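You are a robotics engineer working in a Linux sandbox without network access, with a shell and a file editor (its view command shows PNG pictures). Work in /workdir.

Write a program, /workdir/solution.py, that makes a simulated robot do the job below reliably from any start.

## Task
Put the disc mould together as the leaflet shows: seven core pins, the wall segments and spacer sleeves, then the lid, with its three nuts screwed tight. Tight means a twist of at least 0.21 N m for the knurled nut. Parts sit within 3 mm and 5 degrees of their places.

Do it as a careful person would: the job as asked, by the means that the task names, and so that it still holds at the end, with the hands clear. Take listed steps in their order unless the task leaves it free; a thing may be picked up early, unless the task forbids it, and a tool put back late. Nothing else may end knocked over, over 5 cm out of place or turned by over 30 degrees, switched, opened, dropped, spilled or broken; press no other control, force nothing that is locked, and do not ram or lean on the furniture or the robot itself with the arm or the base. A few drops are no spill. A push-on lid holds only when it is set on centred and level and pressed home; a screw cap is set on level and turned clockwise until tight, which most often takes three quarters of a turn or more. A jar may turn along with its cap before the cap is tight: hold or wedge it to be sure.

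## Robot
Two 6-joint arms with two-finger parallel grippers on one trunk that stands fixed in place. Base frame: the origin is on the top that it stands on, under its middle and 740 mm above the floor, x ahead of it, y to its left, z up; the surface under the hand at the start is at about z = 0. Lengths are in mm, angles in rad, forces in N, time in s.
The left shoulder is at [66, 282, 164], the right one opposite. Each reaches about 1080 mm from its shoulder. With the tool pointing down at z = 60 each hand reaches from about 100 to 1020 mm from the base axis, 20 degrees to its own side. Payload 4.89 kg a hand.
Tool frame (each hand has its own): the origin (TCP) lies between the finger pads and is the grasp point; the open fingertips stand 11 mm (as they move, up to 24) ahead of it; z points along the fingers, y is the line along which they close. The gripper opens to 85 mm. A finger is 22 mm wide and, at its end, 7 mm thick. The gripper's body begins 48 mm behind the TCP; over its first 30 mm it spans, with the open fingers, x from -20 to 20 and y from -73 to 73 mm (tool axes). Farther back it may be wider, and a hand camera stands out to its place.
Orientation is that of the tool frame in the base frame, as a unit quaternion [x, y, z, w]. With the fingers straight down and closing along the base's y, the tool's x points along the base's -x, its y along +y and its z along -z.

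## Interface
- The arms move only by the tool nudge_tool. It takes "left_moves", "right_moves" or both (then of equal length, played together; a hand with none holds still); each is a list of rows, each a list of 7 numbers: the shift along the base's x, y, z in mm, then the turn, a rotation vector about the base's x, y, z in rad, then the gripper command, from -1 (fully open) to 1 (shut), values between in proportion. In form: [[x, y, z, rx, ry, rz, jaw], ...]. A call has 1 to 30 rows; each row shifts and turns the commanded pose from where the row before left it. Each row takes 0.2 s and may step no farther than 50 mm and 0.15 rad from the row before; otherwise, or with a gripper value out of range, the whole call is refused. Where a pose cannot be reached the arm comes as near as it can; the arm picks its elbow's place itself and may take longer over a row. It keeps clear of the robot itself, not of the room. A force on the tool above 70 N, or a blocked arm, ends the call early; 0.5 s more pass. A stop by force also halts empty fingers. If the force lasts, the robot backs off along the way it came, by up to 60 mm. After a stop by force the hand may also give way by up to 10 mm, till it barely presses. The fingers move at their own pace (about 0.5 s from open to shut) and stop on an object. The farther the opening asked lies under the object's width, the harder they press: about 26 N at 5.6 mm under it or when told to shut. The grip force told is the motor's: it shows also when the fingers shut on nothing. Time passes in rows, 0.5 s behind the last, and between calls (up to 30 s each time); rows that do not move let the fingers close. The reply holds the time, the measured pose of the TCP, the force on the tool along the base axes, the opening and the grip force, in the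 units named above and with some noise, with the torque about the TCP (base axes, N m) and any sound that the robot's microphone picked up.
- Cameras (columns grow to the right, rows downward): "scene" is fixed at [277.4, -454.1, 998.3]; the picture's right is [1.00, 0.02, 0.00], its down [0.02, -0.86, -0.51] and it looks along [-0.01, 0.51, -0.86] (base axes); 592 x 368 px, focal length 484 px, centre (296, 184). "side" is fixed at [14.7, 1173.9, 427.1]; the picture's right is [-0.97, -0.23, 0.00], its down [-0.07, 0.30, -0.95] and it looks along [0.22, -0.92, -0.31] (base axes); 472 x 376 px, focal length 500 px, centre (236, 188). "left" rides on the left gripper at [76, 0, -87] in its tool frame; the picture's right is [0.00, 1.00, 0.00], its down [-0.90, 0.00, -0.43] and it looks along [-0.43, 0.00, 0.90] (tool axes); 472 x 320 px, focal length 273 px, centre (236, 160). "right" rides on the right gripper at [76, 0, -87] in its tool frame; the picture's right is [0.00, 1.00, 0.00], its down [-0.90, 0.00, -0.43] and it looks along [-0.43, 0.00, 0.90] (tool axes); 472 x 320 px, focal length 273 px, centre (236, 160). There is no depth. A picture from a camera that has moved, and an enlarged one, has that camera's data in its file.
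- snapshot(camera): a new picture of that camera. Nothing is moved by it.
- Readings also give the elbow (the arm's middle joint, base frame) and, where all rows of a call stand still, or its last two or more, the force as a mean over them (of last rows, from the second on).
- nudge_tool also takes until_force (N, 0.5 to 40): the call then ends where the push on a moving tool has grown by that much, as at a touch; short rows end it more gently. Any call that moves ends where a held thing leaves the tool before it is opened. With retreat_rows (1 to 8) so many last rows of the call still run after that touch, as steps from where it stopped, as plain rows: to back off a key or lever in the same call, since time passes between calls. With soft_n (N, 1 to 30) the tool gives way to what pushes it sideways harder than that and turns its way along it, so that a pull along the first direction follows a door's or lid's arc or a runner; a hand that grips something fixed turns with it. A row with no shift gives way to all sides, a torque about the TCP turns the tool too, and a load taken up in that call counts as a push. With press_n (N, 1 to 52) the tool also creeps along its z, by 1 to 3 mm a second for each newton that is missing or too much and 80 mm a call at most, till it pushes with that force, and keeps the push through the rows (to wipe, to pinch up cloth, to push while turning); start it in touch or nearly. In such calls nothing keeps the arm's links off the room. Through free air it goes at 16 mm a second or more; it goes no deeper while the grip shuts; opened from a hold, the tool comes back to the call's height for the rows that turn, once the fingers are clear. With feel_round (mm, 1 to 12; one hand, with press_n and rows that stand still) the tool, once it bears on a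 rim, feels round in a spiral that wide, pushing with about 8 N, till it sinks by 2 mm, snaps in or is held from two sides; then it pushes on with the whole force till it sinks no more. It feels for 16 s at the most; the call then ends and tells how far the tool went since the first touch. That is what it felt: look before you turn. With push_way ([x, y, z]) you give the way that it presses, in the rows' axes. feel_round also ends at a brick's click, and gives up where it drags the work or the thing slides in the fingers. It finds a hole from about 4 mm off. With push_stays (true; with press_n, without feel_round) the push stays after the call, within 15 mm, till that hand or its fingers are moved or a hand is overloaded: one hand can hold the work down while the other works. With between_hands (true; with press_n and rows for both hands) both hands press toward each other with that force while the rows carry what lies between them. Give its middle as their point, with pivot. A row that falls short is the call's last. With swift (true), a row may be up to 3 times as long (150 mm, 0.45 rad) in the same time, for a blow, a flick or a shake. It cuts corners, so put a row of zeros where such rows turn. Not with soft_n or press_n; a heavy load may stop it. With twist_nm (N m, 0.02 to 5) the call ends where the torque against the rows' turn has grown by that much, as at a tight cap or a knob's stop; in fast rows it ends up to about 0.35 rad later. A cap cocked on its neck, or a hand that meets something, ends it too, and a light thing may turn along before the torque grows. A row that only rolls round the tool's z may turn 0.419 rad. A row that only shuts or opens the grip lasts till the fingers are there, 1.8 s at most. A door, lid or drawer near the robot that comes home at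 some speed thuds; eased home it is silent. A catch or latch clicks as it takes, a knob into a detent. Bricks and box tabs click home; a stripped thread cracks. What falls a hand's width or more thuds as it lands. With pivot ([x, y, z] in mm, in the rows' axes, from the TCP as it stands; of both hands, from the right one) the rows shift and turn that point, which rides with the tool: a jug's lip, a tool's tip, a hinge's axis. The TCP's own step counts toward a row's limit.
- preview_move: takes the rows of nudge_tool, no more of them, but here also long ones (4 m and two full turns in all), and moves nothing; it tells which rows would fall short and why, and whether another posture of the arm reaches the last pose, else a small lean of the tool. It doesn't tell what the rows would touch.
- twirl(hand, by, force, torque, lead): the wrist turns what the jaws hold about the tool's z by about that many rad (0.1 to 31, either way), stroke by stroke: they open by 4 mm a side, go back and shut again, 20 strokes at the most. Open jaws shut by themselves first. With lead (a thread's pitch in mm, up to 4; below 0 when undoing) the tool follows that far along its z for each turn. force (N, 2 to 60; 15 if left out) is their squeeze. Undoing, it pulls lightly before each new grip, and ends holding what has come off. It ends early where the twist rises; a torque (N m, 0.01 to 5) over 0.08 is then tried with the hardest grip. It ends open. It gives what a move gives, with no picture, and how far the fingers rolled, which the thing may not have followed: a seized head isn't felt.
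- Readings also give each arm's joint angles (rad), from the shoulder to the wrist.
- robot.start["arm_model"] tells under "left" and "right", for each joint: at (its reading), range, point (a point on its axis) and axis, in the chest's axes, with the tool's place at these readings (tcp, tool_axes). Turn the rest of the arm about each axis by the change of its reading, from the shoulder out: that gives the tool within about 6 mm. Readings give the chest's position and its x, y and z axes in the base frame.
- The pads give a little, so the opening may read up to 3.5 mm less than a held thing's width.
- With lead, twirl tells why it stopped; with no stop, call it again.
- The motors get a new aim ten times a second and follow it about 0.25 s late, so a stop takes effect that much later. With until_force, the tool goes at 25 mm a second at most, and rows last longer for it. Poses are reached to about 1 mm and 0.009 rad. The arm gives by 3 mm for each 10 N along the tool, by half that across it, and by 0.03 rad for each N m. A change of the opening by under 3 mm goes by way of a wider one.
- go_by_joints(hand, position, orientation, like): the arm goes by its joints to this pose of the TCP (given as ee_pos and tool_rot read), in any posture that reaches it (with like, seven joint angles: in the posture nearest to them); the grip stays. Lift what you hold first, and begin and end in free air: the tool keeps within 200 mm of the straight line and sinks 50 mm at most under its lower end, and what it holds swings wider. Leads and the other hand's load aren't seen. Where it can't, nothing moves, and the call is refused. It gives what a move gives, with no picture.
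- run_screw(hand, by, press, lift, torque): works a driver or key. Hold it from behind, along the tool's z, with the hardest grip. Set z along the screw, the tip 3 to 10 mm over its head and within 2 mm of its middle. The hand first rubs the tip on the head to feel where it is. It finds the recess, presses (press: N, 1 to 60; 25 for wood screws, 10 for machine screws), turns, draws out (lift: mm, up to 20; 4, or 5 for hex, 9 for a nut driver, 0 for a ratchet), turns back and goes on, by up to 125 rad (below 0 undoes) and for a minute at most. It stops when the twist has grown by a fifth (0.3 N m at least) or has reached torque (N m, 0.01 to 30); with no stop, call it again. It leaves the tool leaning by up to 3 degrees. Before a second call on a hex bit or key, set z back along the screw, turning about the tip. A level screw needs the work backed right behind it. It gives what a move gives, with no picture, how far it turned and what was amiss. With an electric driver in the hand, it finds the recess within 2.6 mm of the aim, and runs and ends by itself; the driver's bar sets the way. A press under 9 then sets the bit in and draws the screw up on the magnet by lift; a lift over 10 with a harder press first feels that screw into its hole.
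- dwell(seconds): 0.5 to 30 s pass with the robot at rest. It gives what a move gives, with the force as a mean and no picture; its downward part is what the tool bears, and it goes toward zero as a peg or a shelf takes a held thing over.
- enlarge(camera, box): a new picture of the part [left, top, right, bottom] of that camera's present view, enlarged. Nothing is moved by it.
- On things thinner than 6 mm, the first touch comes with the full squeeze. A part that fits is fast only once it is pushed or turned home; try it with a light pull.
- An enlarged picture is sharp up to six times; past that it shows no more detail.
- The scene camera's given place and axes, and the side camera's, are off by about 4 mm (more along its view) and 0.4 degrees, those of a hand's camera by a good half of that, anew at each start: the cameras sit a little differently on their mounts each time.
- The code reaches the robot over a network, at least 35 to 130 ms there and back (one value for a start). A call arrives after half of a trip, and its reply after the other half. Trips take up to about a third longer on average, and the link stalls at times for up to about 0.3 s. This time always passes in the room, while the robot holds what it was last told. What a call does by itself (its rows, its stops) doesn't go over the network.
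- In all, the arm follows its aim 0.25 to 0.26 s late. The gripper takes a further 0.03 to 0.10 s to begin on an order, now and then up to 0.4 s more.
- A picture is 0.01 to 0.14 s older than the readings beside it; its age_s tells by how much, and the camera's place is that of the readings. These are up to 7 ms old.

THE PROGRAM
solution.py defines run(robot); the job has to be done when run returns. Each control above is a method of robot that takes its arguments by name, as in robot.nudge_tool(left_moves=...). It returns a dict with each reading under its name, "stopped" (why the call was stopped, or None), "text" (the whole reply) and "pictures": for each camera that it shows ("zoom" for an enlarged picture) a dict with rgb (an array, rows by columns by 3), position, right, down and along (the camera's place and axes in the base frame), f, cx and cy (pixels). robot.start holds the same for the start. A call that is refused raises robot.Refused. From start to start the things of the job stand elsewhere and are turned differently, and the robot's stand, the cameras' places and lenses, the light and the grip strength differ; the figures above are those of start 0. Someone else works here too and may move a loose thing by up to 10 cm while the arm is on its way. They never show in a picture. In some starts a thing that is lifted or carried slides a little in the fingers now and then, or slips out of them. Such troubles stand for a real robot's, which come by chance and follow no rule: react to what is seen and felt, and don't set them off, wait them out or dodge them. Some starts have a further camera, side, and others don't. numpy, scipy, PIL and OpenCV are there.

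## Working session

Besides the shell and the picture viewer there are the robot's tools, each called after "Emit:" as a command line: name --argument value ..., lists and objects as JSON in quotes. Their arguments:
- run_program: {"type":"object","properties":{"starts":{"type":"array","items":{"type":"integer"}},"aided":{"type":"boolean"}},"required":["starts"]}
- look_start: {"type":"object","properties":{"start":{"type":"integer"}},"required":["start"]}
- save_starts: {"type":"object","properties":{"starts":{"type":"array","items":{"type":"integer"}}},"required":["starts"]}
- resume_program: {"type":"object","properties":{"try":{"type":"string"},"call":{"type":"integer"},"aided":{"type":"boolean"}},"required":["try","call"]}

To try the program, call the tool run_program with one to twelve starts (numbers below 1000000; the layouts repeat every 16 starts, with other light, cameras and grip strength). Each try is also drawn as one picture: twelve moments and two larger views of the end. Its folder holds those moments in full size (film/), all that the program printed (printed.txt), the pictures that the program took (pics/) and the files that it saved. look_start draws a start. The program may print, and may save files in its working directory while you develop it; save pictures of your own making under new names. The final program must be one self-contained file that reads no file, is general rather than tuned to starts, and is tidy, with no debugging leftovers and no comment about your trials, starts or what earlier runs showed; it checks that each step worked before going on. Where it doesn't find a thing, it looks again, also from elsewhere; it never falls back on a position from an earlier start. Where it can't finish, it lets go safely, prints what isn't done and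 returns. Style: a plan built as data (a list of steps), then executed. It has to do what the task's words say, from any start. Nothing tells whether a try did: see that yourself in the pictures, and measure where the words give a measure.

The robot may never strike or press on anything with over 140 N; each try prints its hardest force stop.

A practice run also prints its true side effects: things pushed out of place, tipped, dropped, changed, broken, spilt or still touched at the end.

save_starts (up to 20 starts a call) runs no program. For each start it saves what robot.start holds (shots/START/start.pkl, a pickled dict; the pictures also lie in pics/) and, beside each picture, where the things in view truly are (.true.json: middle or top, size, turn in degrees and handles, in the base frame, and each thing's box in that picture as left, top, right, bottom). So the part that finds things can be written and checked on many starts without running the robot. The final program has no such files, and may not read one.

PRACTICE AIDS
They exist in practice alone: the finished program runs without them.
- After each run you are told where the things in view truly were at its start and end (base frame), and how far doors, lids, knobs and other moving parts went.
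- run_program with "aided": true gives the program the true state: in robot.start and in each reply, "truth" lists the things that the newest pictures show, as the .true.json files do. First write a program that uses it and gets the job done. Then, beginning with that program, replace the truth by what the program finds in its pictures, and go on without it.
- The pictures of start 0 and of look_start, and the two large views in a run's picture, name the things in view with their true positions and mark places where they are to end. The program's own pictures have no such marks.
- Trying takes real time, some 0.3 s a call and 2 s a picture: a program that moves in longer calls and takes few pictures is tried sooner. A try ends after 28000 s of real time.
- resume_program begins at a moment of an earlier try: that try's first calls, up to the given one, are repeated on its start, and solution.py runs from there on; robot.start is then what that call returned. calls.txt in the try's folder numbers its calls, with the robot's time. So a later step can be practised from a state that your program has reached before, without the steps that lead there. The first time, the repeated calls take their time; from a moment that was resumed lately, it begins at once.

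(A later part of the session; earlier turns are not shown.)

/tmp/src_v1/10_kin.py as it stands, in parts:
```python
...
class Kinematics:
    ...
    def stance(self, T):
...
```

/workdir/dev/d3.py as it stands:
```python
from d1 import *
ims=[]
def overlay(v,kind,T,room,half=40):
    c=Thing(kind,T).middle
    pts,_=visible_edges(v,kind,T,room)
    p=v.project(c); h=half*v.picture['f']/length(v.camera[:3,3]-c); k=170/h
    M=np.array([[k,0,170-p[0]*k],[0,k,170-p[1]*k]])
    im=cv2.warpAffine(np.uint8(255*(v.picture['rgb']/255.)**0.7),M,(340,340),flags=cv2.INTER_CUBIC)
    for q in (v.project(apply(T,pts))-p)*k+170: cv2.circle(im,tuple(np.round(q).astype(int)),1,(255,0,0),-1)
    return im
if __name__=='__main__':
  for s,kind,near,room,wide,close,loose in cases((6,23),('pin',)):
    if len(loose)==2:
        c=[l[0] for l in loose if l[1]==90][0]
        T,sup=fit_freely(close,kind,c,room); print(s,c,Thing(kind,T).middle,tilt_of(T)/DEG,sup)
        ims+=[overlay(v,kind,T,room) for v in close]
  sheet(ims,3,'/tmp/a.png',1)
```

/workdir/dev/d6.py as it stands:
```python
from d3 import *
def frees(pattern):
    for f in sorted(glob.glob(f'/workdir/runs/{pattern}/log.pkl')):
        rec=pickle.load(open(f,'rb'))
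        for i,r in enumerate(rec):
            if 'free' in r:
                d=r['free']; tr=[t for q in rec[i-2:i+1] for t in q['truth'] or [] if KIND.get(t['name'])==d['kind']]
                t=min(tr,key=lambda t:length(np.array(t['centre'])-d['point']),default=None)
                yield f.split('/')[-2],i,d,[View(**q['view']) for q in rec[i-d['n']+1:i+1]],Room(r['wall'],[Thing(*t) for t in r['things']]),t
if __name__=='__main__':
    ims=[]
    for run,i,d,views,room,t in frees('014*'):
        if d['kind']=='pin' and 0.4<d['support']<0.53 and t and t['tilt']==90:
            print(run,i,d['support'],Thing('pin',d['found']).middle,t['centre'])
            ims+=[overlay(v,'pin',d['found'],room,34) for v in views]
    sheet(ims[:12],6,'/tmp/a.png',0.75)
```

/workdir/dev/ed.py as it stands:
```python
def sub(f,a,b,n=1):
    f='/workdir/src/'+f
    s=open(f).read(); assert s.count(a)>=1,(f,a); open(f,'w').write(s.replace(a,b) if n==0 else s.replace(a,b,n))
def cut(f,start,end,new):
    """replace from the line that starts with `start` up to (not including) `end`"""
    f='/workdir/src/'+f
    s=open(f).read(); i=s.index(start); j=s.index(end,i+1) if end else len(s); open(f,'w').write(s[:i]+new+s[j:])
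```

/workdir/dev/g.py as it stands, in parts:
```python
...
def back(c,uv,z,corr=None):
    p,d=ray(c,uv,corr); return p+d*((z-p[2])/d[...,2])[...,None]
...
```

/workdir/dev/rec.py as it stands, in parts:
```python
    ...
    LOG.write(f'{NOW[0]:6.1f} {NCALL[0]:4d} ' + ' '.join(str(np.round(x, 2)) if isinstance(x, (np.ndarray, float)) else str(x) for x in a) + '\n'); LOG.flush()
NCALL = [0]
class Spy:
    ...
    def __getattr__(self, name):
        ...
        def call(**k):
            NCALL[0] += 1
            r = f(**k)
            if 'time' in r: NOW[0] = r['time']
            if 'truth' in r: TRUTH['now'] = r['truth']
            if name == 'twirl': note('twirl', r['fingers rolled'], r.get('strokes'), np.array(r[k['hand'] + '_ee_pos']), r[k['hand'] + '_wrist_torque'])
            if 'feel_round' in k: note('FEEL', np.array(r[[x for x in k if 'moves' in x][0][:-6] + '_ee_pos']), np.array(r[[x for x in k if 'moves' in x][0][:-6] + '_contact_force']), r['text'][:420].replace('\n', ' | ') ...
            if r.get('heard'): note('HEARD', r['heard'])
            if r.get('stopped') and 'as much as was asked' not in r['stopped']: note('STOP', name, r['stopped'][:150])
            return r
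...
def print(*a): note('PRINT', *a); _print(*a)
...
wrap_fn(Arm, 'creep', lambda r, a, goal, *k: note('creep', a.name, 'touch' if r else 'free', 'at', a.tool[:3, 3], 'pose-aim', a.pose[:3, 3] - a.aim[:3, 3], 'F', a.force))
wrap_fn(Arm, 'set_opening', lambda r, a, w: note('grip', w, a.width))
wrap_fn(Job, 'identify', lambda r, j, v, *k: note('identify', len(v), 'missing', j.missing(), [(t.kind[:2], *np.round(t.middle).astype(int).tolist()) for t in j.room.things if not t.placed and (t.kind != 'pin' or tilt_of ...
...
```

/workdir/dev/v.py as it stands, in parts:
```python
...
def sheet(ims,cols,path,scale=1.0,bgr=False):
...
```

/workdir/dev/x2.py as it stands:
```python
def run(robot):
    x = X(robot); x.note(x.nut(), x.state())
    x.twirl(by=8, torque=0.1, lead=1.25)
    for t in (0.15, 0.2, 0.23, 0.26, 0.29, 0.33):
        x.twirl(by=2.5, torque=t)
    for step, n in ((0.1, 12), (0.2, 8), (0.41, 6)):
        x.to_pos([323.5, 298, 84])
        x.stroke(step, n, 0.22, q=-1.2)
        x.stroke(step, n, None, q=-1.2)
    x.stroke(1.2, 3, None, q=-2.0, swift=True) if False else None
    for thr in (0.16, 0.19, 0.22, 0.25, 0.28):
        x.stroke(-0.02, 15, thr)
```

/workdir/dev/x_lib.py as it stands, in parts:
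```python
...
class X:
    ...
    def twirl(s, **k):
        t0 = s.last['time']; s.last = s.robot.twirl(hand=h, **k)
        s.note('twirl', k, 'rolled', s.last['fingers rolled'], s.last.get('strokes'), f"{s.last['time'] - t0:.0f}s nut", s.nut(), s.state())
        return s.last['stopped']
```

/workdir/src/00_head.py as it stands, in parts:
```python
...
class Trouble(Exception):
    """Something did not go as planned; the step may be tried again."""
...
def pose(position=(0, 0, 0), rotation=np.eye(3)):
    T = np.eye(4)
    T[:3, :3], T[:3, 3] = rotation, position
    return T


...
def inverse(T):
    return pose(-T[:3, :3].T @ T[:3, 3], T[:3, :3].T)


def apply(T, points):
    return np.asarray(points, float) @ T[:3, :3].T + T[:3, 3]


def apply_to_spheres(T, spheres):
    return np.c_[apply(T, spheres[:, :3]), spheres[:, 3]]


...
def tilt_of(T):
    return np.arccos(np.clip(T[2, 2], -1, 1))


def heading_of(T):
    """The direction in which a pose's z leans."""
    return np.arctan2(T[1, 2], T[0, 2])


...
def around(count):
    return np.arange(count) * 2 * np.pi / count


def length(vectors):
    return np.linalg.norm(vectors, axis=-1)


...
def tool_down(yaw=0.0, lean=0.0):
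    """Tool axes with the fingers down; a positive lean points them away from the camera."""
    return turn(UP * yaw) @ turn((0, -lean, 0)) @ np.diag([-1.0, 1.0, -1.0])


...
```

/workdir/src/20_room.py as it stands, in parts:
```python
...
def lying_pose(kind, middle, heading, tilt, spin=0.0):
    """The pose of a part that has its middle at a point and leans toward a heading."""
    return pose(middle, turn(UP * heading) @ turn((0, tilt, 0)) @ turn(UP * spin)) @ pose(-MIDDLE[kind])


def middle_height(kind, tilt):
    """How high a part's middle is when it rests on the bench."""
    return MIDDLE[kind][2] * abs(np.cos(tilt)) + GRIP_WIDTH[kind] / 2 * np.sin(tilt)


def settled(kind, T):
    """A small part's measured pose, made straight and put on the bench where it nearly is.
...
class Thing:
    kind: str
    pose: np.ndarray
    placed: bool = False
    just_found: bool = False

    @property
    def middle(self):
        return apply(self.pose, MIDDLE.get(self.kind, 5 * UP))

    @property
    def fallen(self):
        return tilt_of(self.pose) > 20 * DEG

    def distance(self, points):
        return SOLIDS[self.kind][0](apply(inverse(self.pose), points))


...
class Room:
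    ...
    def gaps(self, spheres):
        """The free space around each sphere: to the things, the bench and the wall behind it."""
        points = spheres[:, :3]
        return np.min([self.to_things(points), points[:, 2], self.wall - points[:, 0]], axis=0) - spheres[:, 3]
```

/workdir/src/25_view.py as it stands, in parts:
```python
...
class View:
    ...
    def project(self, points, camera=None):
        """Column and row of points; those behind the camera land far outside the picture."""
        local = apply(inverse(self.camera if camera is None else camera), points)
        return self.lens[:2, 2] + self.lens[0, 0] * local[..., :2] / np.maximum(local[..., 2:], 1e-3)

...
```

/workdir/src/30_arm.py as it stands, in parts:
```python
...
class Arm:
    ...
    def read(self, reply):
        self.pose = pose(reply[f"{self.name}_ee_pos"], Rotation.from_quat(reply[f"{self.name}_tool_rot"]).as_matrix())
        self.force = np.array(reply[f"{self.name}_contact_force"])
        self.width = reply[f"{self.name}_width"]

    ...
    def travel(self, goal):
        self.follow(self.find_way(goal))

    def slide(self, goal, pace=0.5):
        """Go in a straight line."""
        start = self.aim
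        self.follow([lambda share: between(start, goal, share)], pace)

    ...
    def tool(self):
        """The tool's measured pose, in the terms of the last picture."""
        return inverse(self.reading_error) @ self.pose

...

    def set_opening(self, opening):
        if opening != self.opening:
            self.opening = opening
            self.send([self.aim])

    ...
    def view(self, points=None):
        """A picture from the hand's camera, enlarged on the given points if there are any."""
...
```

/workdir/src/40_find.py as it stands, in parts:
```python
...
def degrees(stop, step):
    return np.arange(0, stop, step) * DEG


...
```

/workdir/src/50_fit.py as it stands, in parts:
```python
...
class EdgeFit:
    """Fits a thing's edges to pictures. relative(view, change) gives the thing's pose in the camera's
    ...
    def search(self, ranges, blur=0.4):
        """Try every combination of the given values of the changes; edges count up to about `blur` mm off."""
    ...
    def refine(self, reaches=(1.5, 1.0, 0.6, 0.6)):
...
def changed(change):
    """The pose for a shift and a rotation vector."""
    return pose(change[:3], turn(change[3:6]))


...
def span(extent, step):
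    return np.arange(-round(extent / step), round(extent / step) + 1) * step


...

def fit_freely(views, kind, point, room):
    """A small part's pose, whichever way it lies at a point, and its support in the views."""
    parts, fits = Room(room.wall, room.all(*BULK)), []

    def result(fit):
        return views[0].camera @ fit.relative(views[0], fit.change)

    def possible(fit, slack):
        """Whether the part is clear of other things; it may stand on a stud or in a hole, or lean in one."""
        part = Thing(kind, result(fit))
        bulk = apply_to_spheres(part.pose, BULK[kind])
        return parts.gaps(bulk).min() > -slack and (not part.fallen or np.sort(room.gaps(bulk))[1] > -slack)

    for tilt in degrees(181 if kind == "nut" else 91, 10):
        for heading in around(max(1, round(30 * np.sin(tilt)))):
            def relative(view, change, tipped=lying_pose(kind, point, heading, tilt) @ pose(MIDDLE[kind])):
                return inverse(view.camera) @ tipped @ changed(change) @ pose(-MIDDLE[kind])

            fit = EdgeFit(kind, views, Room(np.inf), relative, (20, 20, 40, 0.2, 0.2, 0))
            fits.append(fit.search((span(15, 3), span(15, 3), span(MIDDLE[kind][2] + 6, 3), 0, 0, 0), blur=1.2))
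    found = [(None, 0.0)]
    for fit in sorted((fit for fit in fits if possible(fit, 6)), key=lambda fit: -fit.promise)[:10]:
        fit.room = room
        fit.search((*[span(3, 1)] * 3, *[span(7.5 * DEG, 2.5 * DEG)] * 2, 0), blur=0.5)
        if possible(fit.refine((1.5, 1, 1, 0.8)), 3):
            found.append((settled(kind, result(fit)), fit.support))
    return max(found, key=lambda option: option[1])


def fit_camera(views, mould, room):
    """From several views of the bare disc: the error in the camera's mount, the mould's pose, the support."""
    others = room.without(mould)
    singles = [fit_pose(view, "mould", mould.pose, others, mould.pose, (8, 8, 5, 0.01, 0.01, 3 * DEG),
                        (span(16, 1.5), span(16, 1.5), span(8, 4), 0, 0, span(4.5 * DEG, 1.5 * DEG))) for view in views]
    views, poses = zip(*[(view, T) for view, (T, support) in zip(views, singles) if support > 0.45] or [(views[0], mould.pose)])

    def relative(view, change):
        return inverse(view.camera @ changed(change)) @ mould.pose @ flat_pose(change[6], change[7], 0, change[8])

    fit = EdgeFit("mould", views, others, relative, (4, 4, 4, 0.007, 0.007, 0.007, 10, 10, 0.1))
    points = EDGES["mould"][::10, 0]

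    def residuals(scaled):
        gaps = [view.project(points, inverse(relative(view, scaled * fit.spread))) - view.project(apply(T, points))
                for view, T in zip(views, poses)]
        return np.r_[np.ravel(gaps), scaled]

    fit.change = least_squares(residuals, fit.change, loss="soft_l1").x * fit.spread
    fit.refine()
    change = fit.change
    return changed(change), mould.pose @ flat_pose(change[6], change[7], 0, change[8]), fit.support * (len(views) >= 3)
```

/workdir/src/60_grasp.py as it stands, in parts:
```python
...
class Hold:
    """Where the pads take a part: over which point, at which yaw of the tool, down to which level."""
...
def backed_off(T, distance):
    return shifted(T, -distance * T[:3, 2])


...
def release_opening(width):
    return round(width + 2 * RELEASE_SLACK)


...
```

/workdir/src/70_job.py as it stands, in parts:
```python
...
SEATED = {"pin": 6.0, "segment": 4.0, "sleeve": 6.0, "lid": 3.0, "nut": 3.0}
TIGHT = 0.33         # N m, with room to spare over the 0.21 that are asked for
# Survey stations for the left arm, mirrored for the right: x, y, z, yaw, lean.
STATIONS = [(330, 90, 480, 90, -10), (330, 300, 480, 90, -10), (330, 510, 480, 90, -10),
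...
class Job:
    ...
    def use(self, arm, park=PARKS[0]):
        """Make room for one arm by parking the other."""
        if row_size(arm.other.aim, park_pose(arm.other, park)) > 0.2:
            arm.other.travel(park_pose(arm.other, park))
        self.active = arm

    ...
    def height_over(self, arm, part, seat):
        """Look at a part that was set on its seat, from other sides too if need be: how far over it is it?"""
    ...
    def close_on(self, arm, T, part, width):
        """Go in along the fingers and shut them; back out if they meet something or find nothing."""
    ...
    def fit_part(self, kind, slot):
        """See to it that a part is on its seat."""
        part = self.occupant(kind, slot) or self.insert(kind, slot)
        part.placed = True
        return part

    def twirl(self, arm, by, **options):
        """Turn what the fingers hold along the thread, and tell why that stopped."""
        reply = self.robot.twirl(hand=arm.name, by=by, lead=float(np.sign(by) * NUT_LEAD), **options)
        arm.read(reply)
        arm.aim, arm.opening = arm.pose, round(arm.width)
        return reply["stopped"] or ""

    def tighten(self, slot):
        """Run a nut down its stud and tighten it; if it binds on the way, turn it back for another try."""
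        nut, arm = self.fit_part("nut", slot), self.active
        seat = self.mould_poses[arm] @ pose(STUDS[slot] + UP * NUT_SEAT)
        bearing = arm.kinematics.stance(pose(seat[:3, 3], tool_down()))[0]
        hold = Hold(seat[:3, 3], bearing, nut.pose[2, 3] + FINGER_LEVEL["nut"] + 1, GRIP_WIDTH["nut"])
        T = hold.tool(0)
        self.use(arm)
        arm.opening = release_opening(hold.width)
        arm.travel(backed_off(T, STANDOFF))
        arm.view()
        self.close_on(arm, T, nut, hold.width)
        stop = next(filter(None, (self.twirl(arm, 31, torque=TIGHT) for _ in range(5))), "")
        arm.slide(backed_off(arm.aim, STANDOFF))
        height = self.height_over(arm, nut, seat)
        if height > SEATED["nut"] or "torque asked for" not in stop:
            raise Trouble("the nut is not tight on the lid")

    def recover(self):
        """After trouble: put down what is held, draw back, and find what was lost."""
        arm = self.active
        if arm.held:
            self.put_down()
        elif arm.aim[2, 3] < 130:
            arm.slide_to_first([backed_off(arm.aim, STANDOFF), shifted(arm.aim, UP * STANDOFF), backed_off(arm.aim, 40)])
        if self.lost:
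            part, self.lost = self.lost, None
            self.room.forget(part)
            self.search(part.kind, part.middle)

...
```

```bash
cd /workdir; cat runs/018_start32/log.txt | cut -c1-260
```

```text
15.0 stop '-' tq [-0.01, -0.02, 0.01] F [0.4, 0.4, 0.0] grip 0.0 w 45.2 at [323.3 298.   83.8] 
twirl {'by': 8, 'torque': 0.1, 'lead': 1.25} rolled 3.63 4 34s nut 148.0 stop 'the twist at the wrist rose to the torque aske' tq [0.0, -0.02, 0.04] F [-0.1, 0.0, 0.8] grip 0.0 w 45.2 at [323.2 297.7  83.5] 
twirl {'by': 2.5, 'torque': 0.15} rolled 0.035 2 12s nut 144.0 stop 'the twist at the wrist rose to the torque aske' tq [0.04, -0.01, -0.01] F [0.6, 0.2, 0.1] grip 0.1 w 45.2 at [323.3 297.7  83.6] 
twirl {'by': 2.5, 'torque': 0.2} rolled 0.017 2 12s nut 138.0 stop 'the twist at the wrist rose to the torque aske' tq [0.03, -0.02, 0.01] F [0.5, 0.4, 0.5] grip 0.0 w 45.2 at [323.3 297.5  83.8] 
twirl {'by': 2.5, 'torque': 0.23} rolled 0.035 2 11s nut 135.0 stop 'the twist at the wrist rose to the torque aske' tq [0.01, -0.03, 0.03] F [-0.1, 0.7, 0.8] grip 0.0 w 45.2 at [323.3 297.6  84. ] 
twirl {'by': 2.5, 'torque': 0.26} rolled 0.035 2 12s nut 133.0 stop 'the twist at the wrist rose to the torque aske' tq [-0.04, -0.03, 0.0] F [0.1, -0.2, -0.3] grip 0.1 w 45.2 at [323.4 297.7  84. ] 
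twirl {'by': 2.5, 'torque': 0.29} rolled 2.496 4 27s nut 132.0 stop '-' tq [0.02, 0.0, 0.02] F [0.3, 0.5, 0.0] grip 0.0 w 45.4 at [322.4 297.5  84.1] 
twirl {'by': 2.5, 'torque': 0.33} rolled 2.496 3 18s nut 132.0 stop '-' tq [-0.02, 0.01, -0.02] F [-0.9, 0.6, -0.5] grip 0.1 w 46.1 at [323.2 297.8  83.9] 
step 0.1 thr 0.22: turned 14.0 nut 132.0 stop 'stopped in row 4 (right hand): the torque grew' tq [-0.05, -0.02, 0.03] F [-0.5, -0.1, 0.0] grip 20.0 w 29.6 at [323.5 298.2  84.4] 
step 0.1 thr None: turned 68.9 nut 131.0 stop '-' tq [0.03, -0.03, -0.06] F [0.4, -1.6, 0.2] grip 20.2 w 29.9 at [323.8 298.4  84.3] 
step 0.2 thr 0.22: turned 18.5 nut 131.0 stop 'stopped in row 3 (right hand): the torque grew' tq [0.0, 0.01, -0.04] F [0.6, 0.1, 1.3] grip 20.1 w 30.3 at [323.6 298.   84.5] 
step 0.2 thr None: turned 91.7 nut 131.0 stop '-' tq [0.03, 0.03, 0.06] F [-2.4, 0.1, 0.4] grip 20.1 w 30.5 at [323.6 298.   84.8] 
step 0.41 thr 0.22: turned 22.7 nut 134.0 stop 'stopped in row 3 (right hand): the torque grew' tq [0.02, -0.01, -0.04] F [-0.2, 0.6, 0.0] grip 19.6 w 30.3 at [323.4 298.3  83.7] 
step 0.41 thr None: turned 140.9 nut 131.0 stop '-' tq [-0.06, -0.06, -0.03] F [0.4, -5.8, 1.0] grip 19.5 w 30.6 at [323.5 297.9  83.7] 
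step -0.02 thr 0.16: turned -0.6 nut 131.0 stop 'stopped in row 3 (right hand): the torque grew' tq [0.01, 0.0, 0.08] F [-0.7, -1.0, 0.9] grip 19.9 w 29.6 at [323.6 297.9  84.7] 
step -0.02 thr 0.19: turned -0.9 nut 131.0 stop 'stopped in row 3 (right hand): the torque grew' tq [-0.06, 0.02, 0.15] F [-0.3, 0.0, 0.0] grip 19.8 w 29.7 at [323.6 297.8  84.7] 
step -0.02 thr 0.22: turned -1.3 nut 131.0 stop 'stopped in row 3 (right hand): the torque grew' tq [0.01, 0.04, 0.11] F [0.7, -1.2, 0.2] grip 19.8 w 29.6 at [323.6 297.8  84.8] 
step -0.02 thr 0.25: turned -1.9 nut 132.0 stop 'stopped in row 3 (right hand): the torque grew' tq [0.03, 0.1, 0.05] F [0.3, 1.3, -0.4] grip 20.0 w 29.4 at [323.6 297.8  84.7] 
step -0.02 thr 0.28: turned -2.6 nut 132.0 stop 'stopped in row 3 (right hand): the torque grew' tq [-0.01, -0.04, 0.09] F [0.1, 1.1, 0.3] grip 19.4 w 29.7 at [323.6 297.8  84.7] 
```

```bash
cd /workdir/dev
python - <<'E'
from ed import *
sub('70_job.py','TIGHT = 0.33         # N m, with room to spare over the 0.21 that are asked for\n',
'''# N m. A nut is run down until it bears, then tried with each twist until the pads hold one; 0.21 is asked for.
BEARING_TWIST, TIGHT_TWISTS = 0.15, (0.33, 0.26, 0.235)
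''')
cut('70_job.py','    def twirl(self, arm, by, **options):','    def recover(self):','''    def tighten(self, slot):
        """Run a nut down its stud and tighten it. One that bound on the way down is first turned back."""
        nut, arm = self.fit_part("nut", slot), self.active
        seat = self.mould_poses[arm] @ pose(STUDS[slot] + UP * NUT_SEAT)
        bearing = arm.kinematics.stance(pose(seat[:3, 3], tool_down()))[0]
        hold = Hold(seat[:3, 3], bearing, nut.pose[2, 3] + FINGER_LEVEL["nut"] + 1, GRIP_WIDTH["nut"])
        T = hold.tool(0)
        self.use(arm)
        arm.opening = release_opening(hold.width)
        arm.travel(backed_off(T, STANDOFF))
        arm.view()
        self.close_on(arm, T, nut, hold.width)
        if nut.bound:
            arm.twirl(by=-2 * np.pi, lead=-NUT_LEAD)
        bears = any(arm.twirl(by=31, lead=NUT_LEAD, torque=BEARING_TWIST) for _ in range(4))
        twist = next((twist for twist in TIGHT_TWISTS if bears and arm.twirl(by=1.5, torque=twist)), None)
        arm.slide(backed_off(arm.aim, STANDOFF))
        down = self.height_over(arm, nut, seat) < SEATED["nut"]
        nut.bound = bool(twist) and not down
        if not (twist and down):
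            raise Trouble("the nut is not tight on the lid")
        print(f"nut {slot + 1} is down and holds a twist of {twist} N m")

''')
sub('20_room.py','    just_found: bool = False\n','    just_found: bool = False\n    bound: bool = False\n')
sub('30_arm.py','''    def set_opening(self, opening):''','''    def twirl(self, **how):
        """Turn what is between the fingers; True if the twist rose to the torque asked for."""
        reply = self.robot.twirl(hand=self.name, **how)
        self.read(reply)
        self.aim, self.opening = self.pose, round(self.width)
        return "torque asked for" in (reply["stopped"] or "")

    def set_opening(self, opening):''')
E
cd /workdir; sed -i "s/note('twirl', r\['fingers rolled'\]/note('twirl', k.get('torque'), r['fingers rolled']/; s/note('grip', w, a.width))/note('grip', w, a.width, LASTF[0]))/; s/^NCALL = \[0\]/NCALL = [0]; LASTF = [0]/; s/            if 'truth' in r: TRUTH/            if 'left_finger_force' in r: LASTF[0] = max(r['left_finger_force'], r['right_finger_force'])\n            if 'truth' in r: TRUTH/" dev/rec.py; dev/build.sh dev/rec.py
cat > dev/d8.py <<'E'
from d6 import *
want={('014_start10',26),('014_start7',37),('014_start7',48),('014_start9',106)}
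ims=[]
for run,i,d,views,room,t in frees('014*'):
    if (run,i) in want:
        k=d['kind']; print(run,i,k,d['point'],d['support'],t)
        T=lying_pose(k,np.array(t['centre'],float),0,np.pi/2)
        for v in views:
            c=np.array(t['centre'],float); p=v.project(c); h=45*v.picture['f']/length(v.camera[:3,3]-c); kk=170/h
            M=np.array([[kk,0,170-p[0]*kk],[0,kk,170-p[1]*kk]])
            ims.append(cv2.warpAffine(np.uint8(255*(v.picture['rgb']/255.)**0.7),M,(340,340),flags=cv2.INTER_CUBIC))
        ims+=[ims[-1]*0]*(3-len(views))
sheet(ims,6,'/tmp/a.png',0.8)
E
OMP_NUM_THREADS=1 python dev/d8.py
```

```text
014_start10 26 pin [ 342. -213.    6.] 0.4246978400292419 {'name': 'core pin', 'centre': [342.0, -215.0, 6.0], 'size': [12.0, 12.0, 54.0], 'yaw': 170.0, 'tilt': 90, 'foot_top_z': [-2.0, 15.0]}
014_start7 37 pin [ 357. -183.    9.] 0.4164201318567545 {'name': 'core pin', 'centre': [359.0, -192.0, 6.0], 'size': [12.0, 12.0, 54.0], 'yaw': -3.0, 'tilt': 90, 'foot_top_z': [-2.0, 15.0]}
014_start7 48 sleeve [ 654. -201.   -3.] 0.23663309771980748 {'name': 'spacer sleeve', 'centre': [647.0, -203.0, 9.0], 'size': [20.0, 20.0, 36.0], 'yaw': 92.0, 'tilt': 90, 'foot_top_z': [-4.0, 22.0]}
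014_start9 106 sleeve [ 534. -459.    3.] 0.34115583394457544 {'name': 'spacer sleeve', 'centre': [528.0, -451.0, 9.0], 'size': [20.0, 20.0, 36.0], 'yaw': -149.0, 'tilt': 90, 'foot_top_z': [-4.0, 22.0]}
```

View /tmp/a.png

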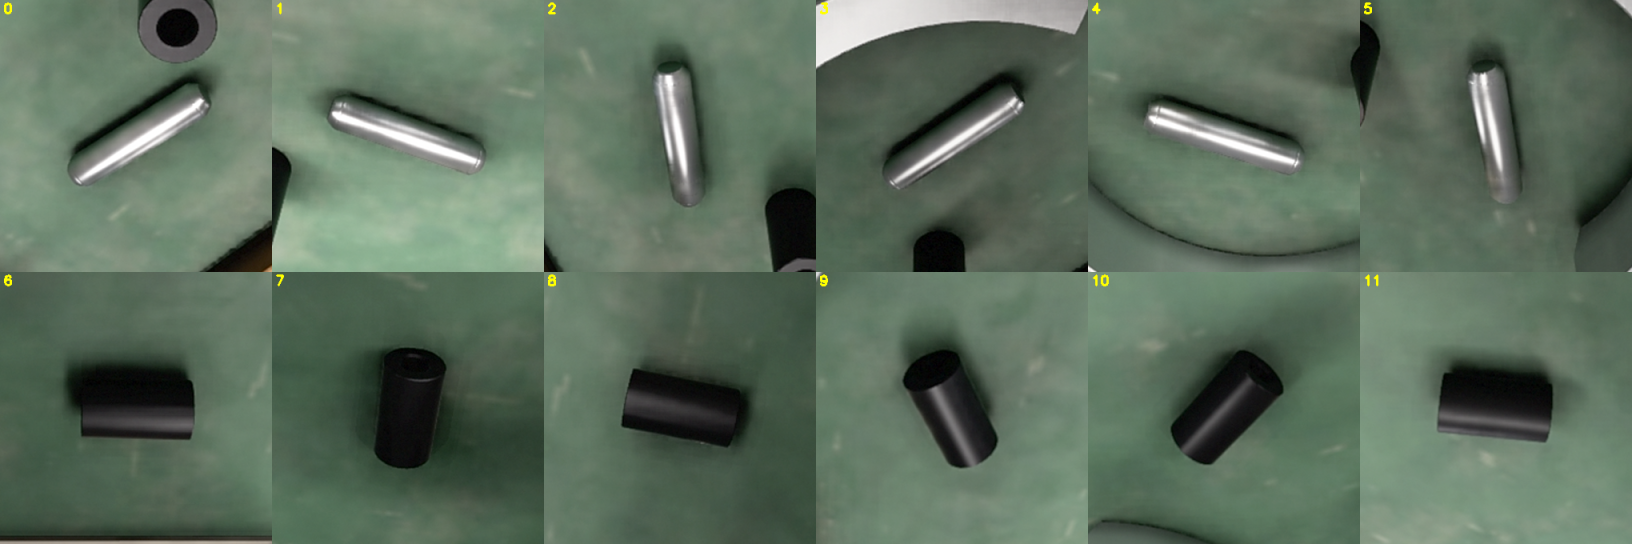

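```bash
cd /workdir && cat > dev/d9.py <<'E'
from d6 import *
want=[('014_start10',26),('014_start7',37),('014_start7',48),('014_start9',106)][int(sys.argv[1])::2]
for run,i,d,views,room,t in frees('014*'):
    if (run,i) in want:
        kind=d['kind']; point=np.maximum(d['point'],(-1e9,-1e9,9)); c=np.array(t['centre'],float); print(run,i,kind,c)
        def result(fit): return views[0].camera @ fit.relative(views[0], fit.change)
        def desc(fit):
            T=result(fit); p=Thing(kind,T); b=apply_to_spheres(T,BULK[kind])
            return f"d{p.middle-c} t{tilt_of(T)/DEG:.0f} h{heading_of(T)/DEG:.0f} gap{room.gaps(b).min():.1f}"
        fits=[]
        for tilt in degrees(91,10):
            for heading in around(max(1, round(30 * np.sin(tilt)))):
                def relative(view, change, tipped=lying_pose(kind, point, heading, tilt) @ pose(MIDDLE[kind])):
                    return inverse(view.camera) @ tipped @ changed(change) @ pose(-MIDDLE[kind])
                fit = EdgeFit(kind, views, Room(np.inf), relative, (20, 20, 40, 0.2, 0.2, 0))
                fits.append(fit.search((span(15, 3), span(15, 3), span(MIDDLE[kind][2] + 6, 3), 0, 0, 0), blur=1.2))
        fits.sort(key=lambda f:-f.promise)
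        for n,fit in enumerate(fits[:60]):
            if n<8 or (tilt_of(result(fit))>85*DEG and length(Thing(kind,result(fit)).middle-c)<6):
                a=f"{n} {fit.promise:.3f} {desc(fit)}"
                fit.room=room; fit.search((*[span(3, 1)] * 3, *[span(7.5 * DEG, 2.5 * DEG)] * 2, 0), blur=0.5); b=desc(fit)
                fit.refine((1.5,1,1,.8)); print(a,'|',b,'|',desc(fit),f'{fit.support:.2f}')
E
(OMP_NUM_THREADS=1 python dev/d9.py 0 > /tmp/o0 &  OMP_NUM_THREADS=1 python dev/d9.py 1 > /tmp/o1; wait); cat /tmp/o0 /tmp/o1
```

```text
014_start10 26 pin [ 342. -215.    6.]
0 1.290 d[-0.31 -0.98 -3.  ] t90 h-96 gap-2.9 | d[-0.1   1.01 -5.  ] t90 h-101 gap-4.9 | d[-0.18  0.71 -5.83] t90 h-99 gap-5.8 0.53
1 1.289 d[-0.31 -0.98 -3.  ] t90 h84 gap-2.9 | d[-0.1   1.01 -5.  ] t90 h79 gap-4.9 | d[-0.21  0.69 -5.83] t90 h81 gap-5.7 0.52
2 1.260 d[-0.2   0.1  -3.43] t80 h84 gap-7.0 | d[-0.16  0.44 -5.4 ] t88 h79 gap-6.2 | d[-0.19  0.68 -5.84] t90 h81 gap-5.7 0.52
3 1.224 d[-0.59  0.18 -3.43] t80 h72 gap-7.0 | d[-0.18  1.45 -5.23] t88 h79 gap-6.0 | d[ 0.45  1.01 -4.87] t87 h79 gap-5.8 0.49
4 1.214 d[-0.4   0.25 -0.85] t70 h77 gap-7.9 | d[ 0.16 -1.8  -1.53] t75 h80 gap-6.9 | d[-0.02 -1.69 -2.02] t77 h81 gap-6.5 0.40
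5 1.202 d[-0.47 -2.49 -5.34] t80 h-96 gap-8.9 | d[-0.15  0.62 -4.88] t88 h-101 gap-5.7 | d[-0.19  0.66 -5.83] t90 h-99 gap-5.8 0.52
6 1.176 d[-0.93 -0.85 -3.  ] t90 h72 gap-2.9 | d[ 0.64  0.74 -5.  ] t90 h80 gap-4.9 | d[ 0.73  0.93 -4.3 ] t89 h80 gap-4.6 0.54
7 1.172 d[-0.93 -0.85 -3.  ] t90 h-108 gap-2.9 | d[ 0.64  0.74 -5.  ] t90 h-100 gap-4.9 | d[ 0.71  0.93 -4.34] t91 h-100 gap-4.6 0.53
17 0.971 d[-2.67 -1.3  -3.  ] t90 h96 gap-2.9 | d[ 0.1   1.01 -2.  ] t92 h88 gap-2.8 | d[ 0.31  0.88 -2.28] t94 h87 gap-3.5 0.35
18 0.968 d[-2.67 -1.3  -3.  ] t90 h-84 gap-2.9 | d[ 0.1   1.01 -2.  ] t88 h-92 gap-2.8 | d[-0.06  0.97 -3.05] t88 h-94 gap-3.5 0.38
59 0.563 d[-2.01 -0.23 -3.  ] t90 h48 gap-2.9 | d[ 0.15 -0.82 -0.  ] t83 h56 gap-2.6 | d[ 0.12 -0.1   0.28] t82 h57 gap-2.7 0.22
014_start7 48 sleeve [ 647. -203.    9.]
0 1.177 d[ 1. -1. -3.] t90 h-0 gap-3.8 | d[-0.  0. -0.] t90 h2 gap-0.8 | d[ 0.13  0.13 -0.16] t90 h2 gap-1.0 0.75
1 1.175 d[ 1. -1. -3.] t90 h180 gap-3.8 | d[-0.  0. -0.] t90 h-178 gap-0.8 | d[ 0.13  0.13 -0.16] t90 h-178 gap-1.0 0.74
2 1.093 d[ 5.09 -1.   -6.43] t80 h-0 gap-8.6 | d[ 1.61 -1.   -4.  ] t78 h5 gap-6.5 | d[ 1.01 -0.51 -2.2 ] t83 h4 gap-4.0 0.53
3 1.051 d[ 0.05 -1.   -4.87] t80 h180 gap-7.1 | d[-0.76 -1.   -3.71] t85 h-177 gap-5.2 | d[-0.07 -0.89 -3.27] t88 h-179 gap-4.3 0.52
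4 1.037 d[ 3.41 -1.   -7.69] t70 h-0 gap-11.2 | d[ 5.98  1.   -8.89] t77 h-0 gap-11.4 | d[ 5.69  0.72 -8.45] t78 h1 gap-10.9 0.40
5 1.010 d[ 6.26 -1.22 -9.38] t80 h12 gap-11.6 | d[ 4.58 -0.56 -6.6 ] t85 h7 gap-8.1 | d[ 4.47 -0.6  -5.49] t88 h6 gap-6.6 0.37
6 0.995 d[ 1.13  0.75 -6.  ] t90 h12 gap-6.8 | d[ 0.36 -0.43 -3.  ] t85 h4 gap-4.5 | d[ 0.68 -0.24 -1.42] t85 h4 gap-3.0 0.53
7 0.991 d[ 1.13  0.75 -6.  ] t90 h-168 gap-6.8 | d[ 0.36 -0.43 -3.  ] t95 h-176 gap-4.5 | d[ 0.68 -0.24 -1.42] t95 h-176 gap-3.0 0.53
014_start7 37 pin [ 359. -192.    6.]
0 1.321 d[ 0.04 -0.26 -3.  ] t90 h84 gap-2.9 | d[ 0.25  1.72 -5.  ] t90 h87 gap-4.9 | d[ 0.19  1.65 -5.62] t90 h87 gap-5.6 0.50
1 1.316 d[ 0.04 -0.26 -3.  ] t90 h-96 gap-2.9 | d[ 0.25  1.72 -5.  ] t90 h-94 gap-4.9 | d[ 0.17  1.65 -5.62] t90 h-93 gap-5.6 0.50
2 1.282 d[ 0.17  0.91 -4.47] t80 h84 gap-8.0 | d[ 0.29  2.06 -5.28] t88 h86 gap-6.1 | d[ 0.19  1.68 -5.62] t90 h87 gap-5.6 0.51
3 1.272 d[ 0.26  1.77 -1.87] t80 h-96 gap-5.4 | d[ 0.2   1.26 -4.82] t88 h-94 gap-5.6 | d[ 0.11  1.03 -5.71] t90 h-93 gap-5.7 0.52
4 1.171 d[ 1.    1.57 -2.9 ] t70 h90 gap-10.0 | d[ 1.   -0.65 -2.64] t75 h85 gap-8.0 | d[ 0.87 -0.74 -2.43] t79 h85 gap-6.4 0.41
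5 1.157 d[ 1.92  0.36 -3.  ] t90 h96 gap-2.9 | d[ 0.83  1.25 -5.  ] t90 h88 gap-4.9 | d[ 0.16  1.28 -5.63] t90 h87 gap-5.6 0.52
6 1.154 d[ 1.92  0.36 -3.  ] t90 h-84 gap-2.9 | d[ 0.83  1.25 -5.  ] t90 h-92 gap-4.9 | d[ 0.49  1.02 -4.99] t88 h-91 gap-5.8 0.46
7 1.144 d[ 1.    1.31 -0.59] t70 h-90 gap-7.7 | d[ 1.    0.97 -1.53] t75 h-93 gap-6.9 | d[ 0.74  1.6  -1.91] t78 h-92 gap-6.2 0.38
25 0.847 d[-4.93 -1.41 -3.  ] t90 h108 gap-2.9 | d[-1.76 -1.44 -0.  ] t83 h100 gap-2.6 | d[-1.71 -1.76  0.12] t82 h100 gap-2.8 0.29
26 0.845 d[-4.93 -1.41 -3.  ] t90 h-72 gap-2.9 | d[-1.76 -1.44 -0.  ] t97 h-80 gap-2.6 | d[-1.79 -1.85  0.19] t99 h-80 gap-2.8 0.28
014_start9 106 sleeve [ 528. -451.    9.]
0 1.284 d[ 1.5  -0.21 -3.  ] t90 h120 gap-3.8 | d[ 1.    0.66 -2.  ] t95 h120 gap-3.5 | d[ 1.01  0.29 -1.5 ] t96 h119 gap-3.1 0.56
1 1.279 d[ 1.5  -0.21 -3.  ] t90 h-60 gap-3.8 | d[ 1.    0.66 -2.  ] t85 h-60 gap-3.5 | d[ 1.11  0.29 -1.65] t84 h-61 gap-3.3 0.55
2 1.276 d[ 1.83 -0.78 -4.52] t80 h-60 gap-6.7 | d[ 1.08  0.53 -1.74] t85 h-60 gap-3.2 | d[ 0.99  0.31 -1.43] t84 h-61 gap-3.0 0.56
3 1.124 d[ 2.78 -1.3  -5.9 ] t70 h-64 gap-9.4 | d[ 2.33 -0.38 -3.08] t78 h-64 gap-5.6 | d[ 1.55  0.15 -2.37] t82 h-62 gap-4.3 0.54
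4 1.095 d[ 0.79  1.03 -7.3 ] t80 h120 gap-9.5 | d[ 1.42  1.93 -4.17] t88 h122 gap-5.3 | d[ 1.23  1.28 -3.39] t89 h122 gap-4.3 0.52
5 1.052 d[ 1.6   1.37 -4.35] t80 h132 gap-6.5 | d[ 0.43  1.17 -2.2 ] t83 h124 gap-4.0 | d[ 0.32  1.61 -1.76] t83 h125 gap-3.5 0.52
6 1.046 d[-0.02 -1.31 -6.  ] t90 h132 gap-6.8 | d[ 0.79  0.77 -3.  ] t88 h124 gap-4.1 | d[ 0.94  1.29 -2.69] t86 h123 gap-4.0 0.54
7 1.043 d[ 0.25 -0.79 -9.74] t70 h-51 gap-13.3 | d[ 2.34 -0.21 -6.24] t75 h-59 gap-9.1 | d[ 2.01  0.82 -4.99] t78 h-62 gap-7.4 0.42
```

```bash
cd /workdir/dev && python - <<'E'
from ed import *
cut('50_fit.py','def fit_freely(views, kind, point, room):','def fit_camera(','''def fit_freely(views, kind, point, room):
    """A small part's pose, whichever way it lies at a point, and its support in the views."""
    parts = Room(room.wall, room.all(*BULK))

    def fit_around(T, frame, spread, obstacles=room):
        def relative(view, change):
            return inverse(view.camera) @ frame @ changed(change) @ inverse(frame) @ T

        return EdgeFit(kind, views, obstacles, relative, spread)

    def result(fit):
        return views[0].camera @ fit.relative(views[0], fit.change)

    def possible(T, slack):
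        """Whether the part is clear of other things; it may stand on a stud or in a hole, or lean in one."""
        bulk = apply_to_spheres(T, BULK[kind])
        return parts.gaps(bulk).min() > -slack and (not Thing(kind, T).fallen or np.sort(room.gaps(bulk))[1] > -slack)

    guesses = [lying_pose(kind, point, heading, tilt) for tilt in degrees(181 if kind == "nut" else 91, 10)
               for heading in around(max(1, round(30 * np.sin(tilt))))]
    fits = [fit_around(T, T @ pose(MIDDLE[kind]), (20, 20, 40, 0.2, 0.2, 0), Room(np.inf))
            .search((span(15, 3), span(15, 3), span(MIDDLE[kind][2] + 6, 3), 0, 0, 0), blur=1.2) for T in guesses]
    found = [(None, 0.0)]
    for fit in sorted((fit for fit in fits if possible(result(fit), 7)), key=lambda fit: -fit.promise)[:10]:
        fit.room = room
        fit.search((*[span(3, 1)] * 3, *[span(7.5 * DEG, 2.5 * DEG)] * 2, 0), blur=0.5).refine((1.5, 1, 1, 0.8))
        T = settled(kind, result(fit))
        middle = apply(T, MIDDLE[kind])
        if middle[2] < middle_height(kind, tilt_of(T)) + 1:
            # It lies on the bench: fit it there, so that its shadow cannot draw it down.
            fit = fit_around(T, pose(middle), (5, 5, 0, 0, 0, 0.2))
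            T = result(fit.search((span(4, 1), span(4, 1), 0, 0, 0, span(4 * DEG, 2 * DEG))).refine((1.5, 1, 0.8)))
        if possible(T, 3):
            found.append((T, fit.support))
    return max(found, key=lambda option: option[1])


''')
E
cd /workdir; cat > dev/d7.py <<'E'
from d6 import *
for n,(run,i,d,views,room,t) in enumerate(frees(sys.argv[2])):
    if n%2!=int(sys.argv[1]): continue
    k=d['kind']
    if k=='nut' and d['support']>0.7: continue
    if k=='sleeve' and d['support']>0.75: continue
    t0=time.time(); T,s=fit_freely(views,k,np.maximum(d['point'],(-1e9,-1e9,9)),room)
    e=length(Thing(k,T).middle-t['centre']) if t and T is not None else 99
    near=t and length(d['point']-t['centre'])<25
    print(f"{k[0]} {'T' if near else 'F'} {d['support']:.2f}>{s:.2f} e{min(e,99):.1f} t{tilt_of(T)/DEG if T is not None else -1:.0f}/{t['tilt'] if near else '-'} z{t['centre'][2] if near else '-'} {run[4:]}#{i}",flush=True)
E
(OMP_NUM_THREADS=1 python dev/d7.py 0 '014*' > /tmp/o0 &  OMP_NUM_THREADS=1 python dev/d7.py 1 '014*' > /tmp/o1; wait); cat /tmp/o0 /tmp/o1 | sort -t'>' -k1.1,1.3 -k2 | paste - - | column -t
```

```text
bash: column: command not found
```

```bash
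cat /tmp/o0 /tmp/o1 | sort -t'>' -k1.1,1.3 -k2 | paste - -
```

```text
n F 0.08>0.09 e71.2 t112/- z- start9#130	n F 0.14>0.15 e99.0 t117/- z- start9#152
n F 0.18>0.19 e99.0 t114/- z- start12#85	n F 0.22>0.21 e99.0 t113/- z- start9#149
n F 0.28>0.24 e99.0 t90/- z- start1#113	n F 0.24>0.25 e99.0 t112/- z- start10#80
n F 0.26>0.26 e99.0 t71/- z- start2#108	n F 0.66>0.64 e99.0 t180/- z- start1#95
n T 0.65>0.65 e0.5 t90/90 z15.0 start3#68	p F 0.33>0.25 e25.8 t46/- z- start9#165
p F 0.31>0.26 e21.9 t61/- z- start7#111	p F 0.46>0.29 e18.3 t59/- z- start5#75
p F 0.72>0.69 e1.1 t0/- z- start10#38	p F 0.73>0.72 e1.2 t0/- z- start1#26
p F 0.74>0.74 e1.0 t0/- z- start9#36	p T 0.42>0.52 e0.8 t90/90 z6.0 start7#37
p T 0.54>0.53 e0.8 t90/90 z6.0 start2#37	p T 0.45>0.54 e0.6 t90/90 z26.0 start2#26
p T 0.42>0.60 e0.3 t90/90 z6.0 start10#26	p T 0.62>0.62 e0.7 t90/90 z26.0 start12#37
p T 0.62>0.62 e0.9 t90/90 z6.0 start5#26	p T 0.53>0.63 e0.9 t90/90 z26.0 start3#37
p T 0.68>0.67 e0.7 t90/90 z26.0 start9#43	p T 0.52>0.68 e0.5 t90/90 z26.0 start1#36
p T 0.68>0.68 e0.8 t90/90 z26.0 start12#26	p T 0.60>0.73 e0.3 t90/90 z26.0 start9#50
p T 0.73>0.73 e0.7 t90/90 z26.0 start7#26	p T 0.74>0.74 e0.8 t90/90 z26.0 start5#37
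p T 0.76>0.76 e0.8 t90/90 z26.0 start3#26	p T 0.77>0.76 e1.0 t0/0 z32.0 start9#26
s F 0.14>0.13 e55.0 t44/- z- start9#77	s F 0.00>0.13 e99.0 t14/- z- start7#51
s F 0.00>0.13 e99.0 t90/- z- start7#73	s F 0.15>0.15 e99.0 t67/- z- start7#54
s F 0.00>0.17 e99.0 t74/- z- start9#71	s F 0.21>0.22 e99.0 t64/- z- start9#99
s F 0.22>0.23 e99.0 t60/- z- start1#57	s F 0.27>0.25 e99.0 t48/- z- start3#54
s F 0.00>0.26 e99.0 t63/- z- start9#96	s F 0.23>0.28 e88.3 t51/- z- start9#74
s F 0.29>0.28 e99.0 t90/- z- start1#60	s F 0.31>0.29 e99.0 t90/- z- start3#85
s F 0.33>0.35 e45.9 t57/- z- start3#51	s F 0.35>0.37 e99.0 t90/- z- start12#91
s F 0.21>0.50 e99.0 t90/- z- start1#54	s F 0.56>0.53 e99.0 t90/- z- start1#63
s F 0.70>0.58 e1.3 t90/- z- start3#57	s T 0.32>0.51 e1.2 t90/90 z9.0 start3#48
s T 0.71>0.53 e1.0 t90/90 z9.0 start9#61	s T 0.34>0.55 e1.1 t90/90 z9.0 start9#106
s T 0.24>0.57 e1.1 t90/90 z9.0 start7#48	s T 0.33>0.57 e1.1 t90/90 z9.0 start9#68
s T 0.75>0.69 e1.1 t90/90 z9.0 start10#48	
```

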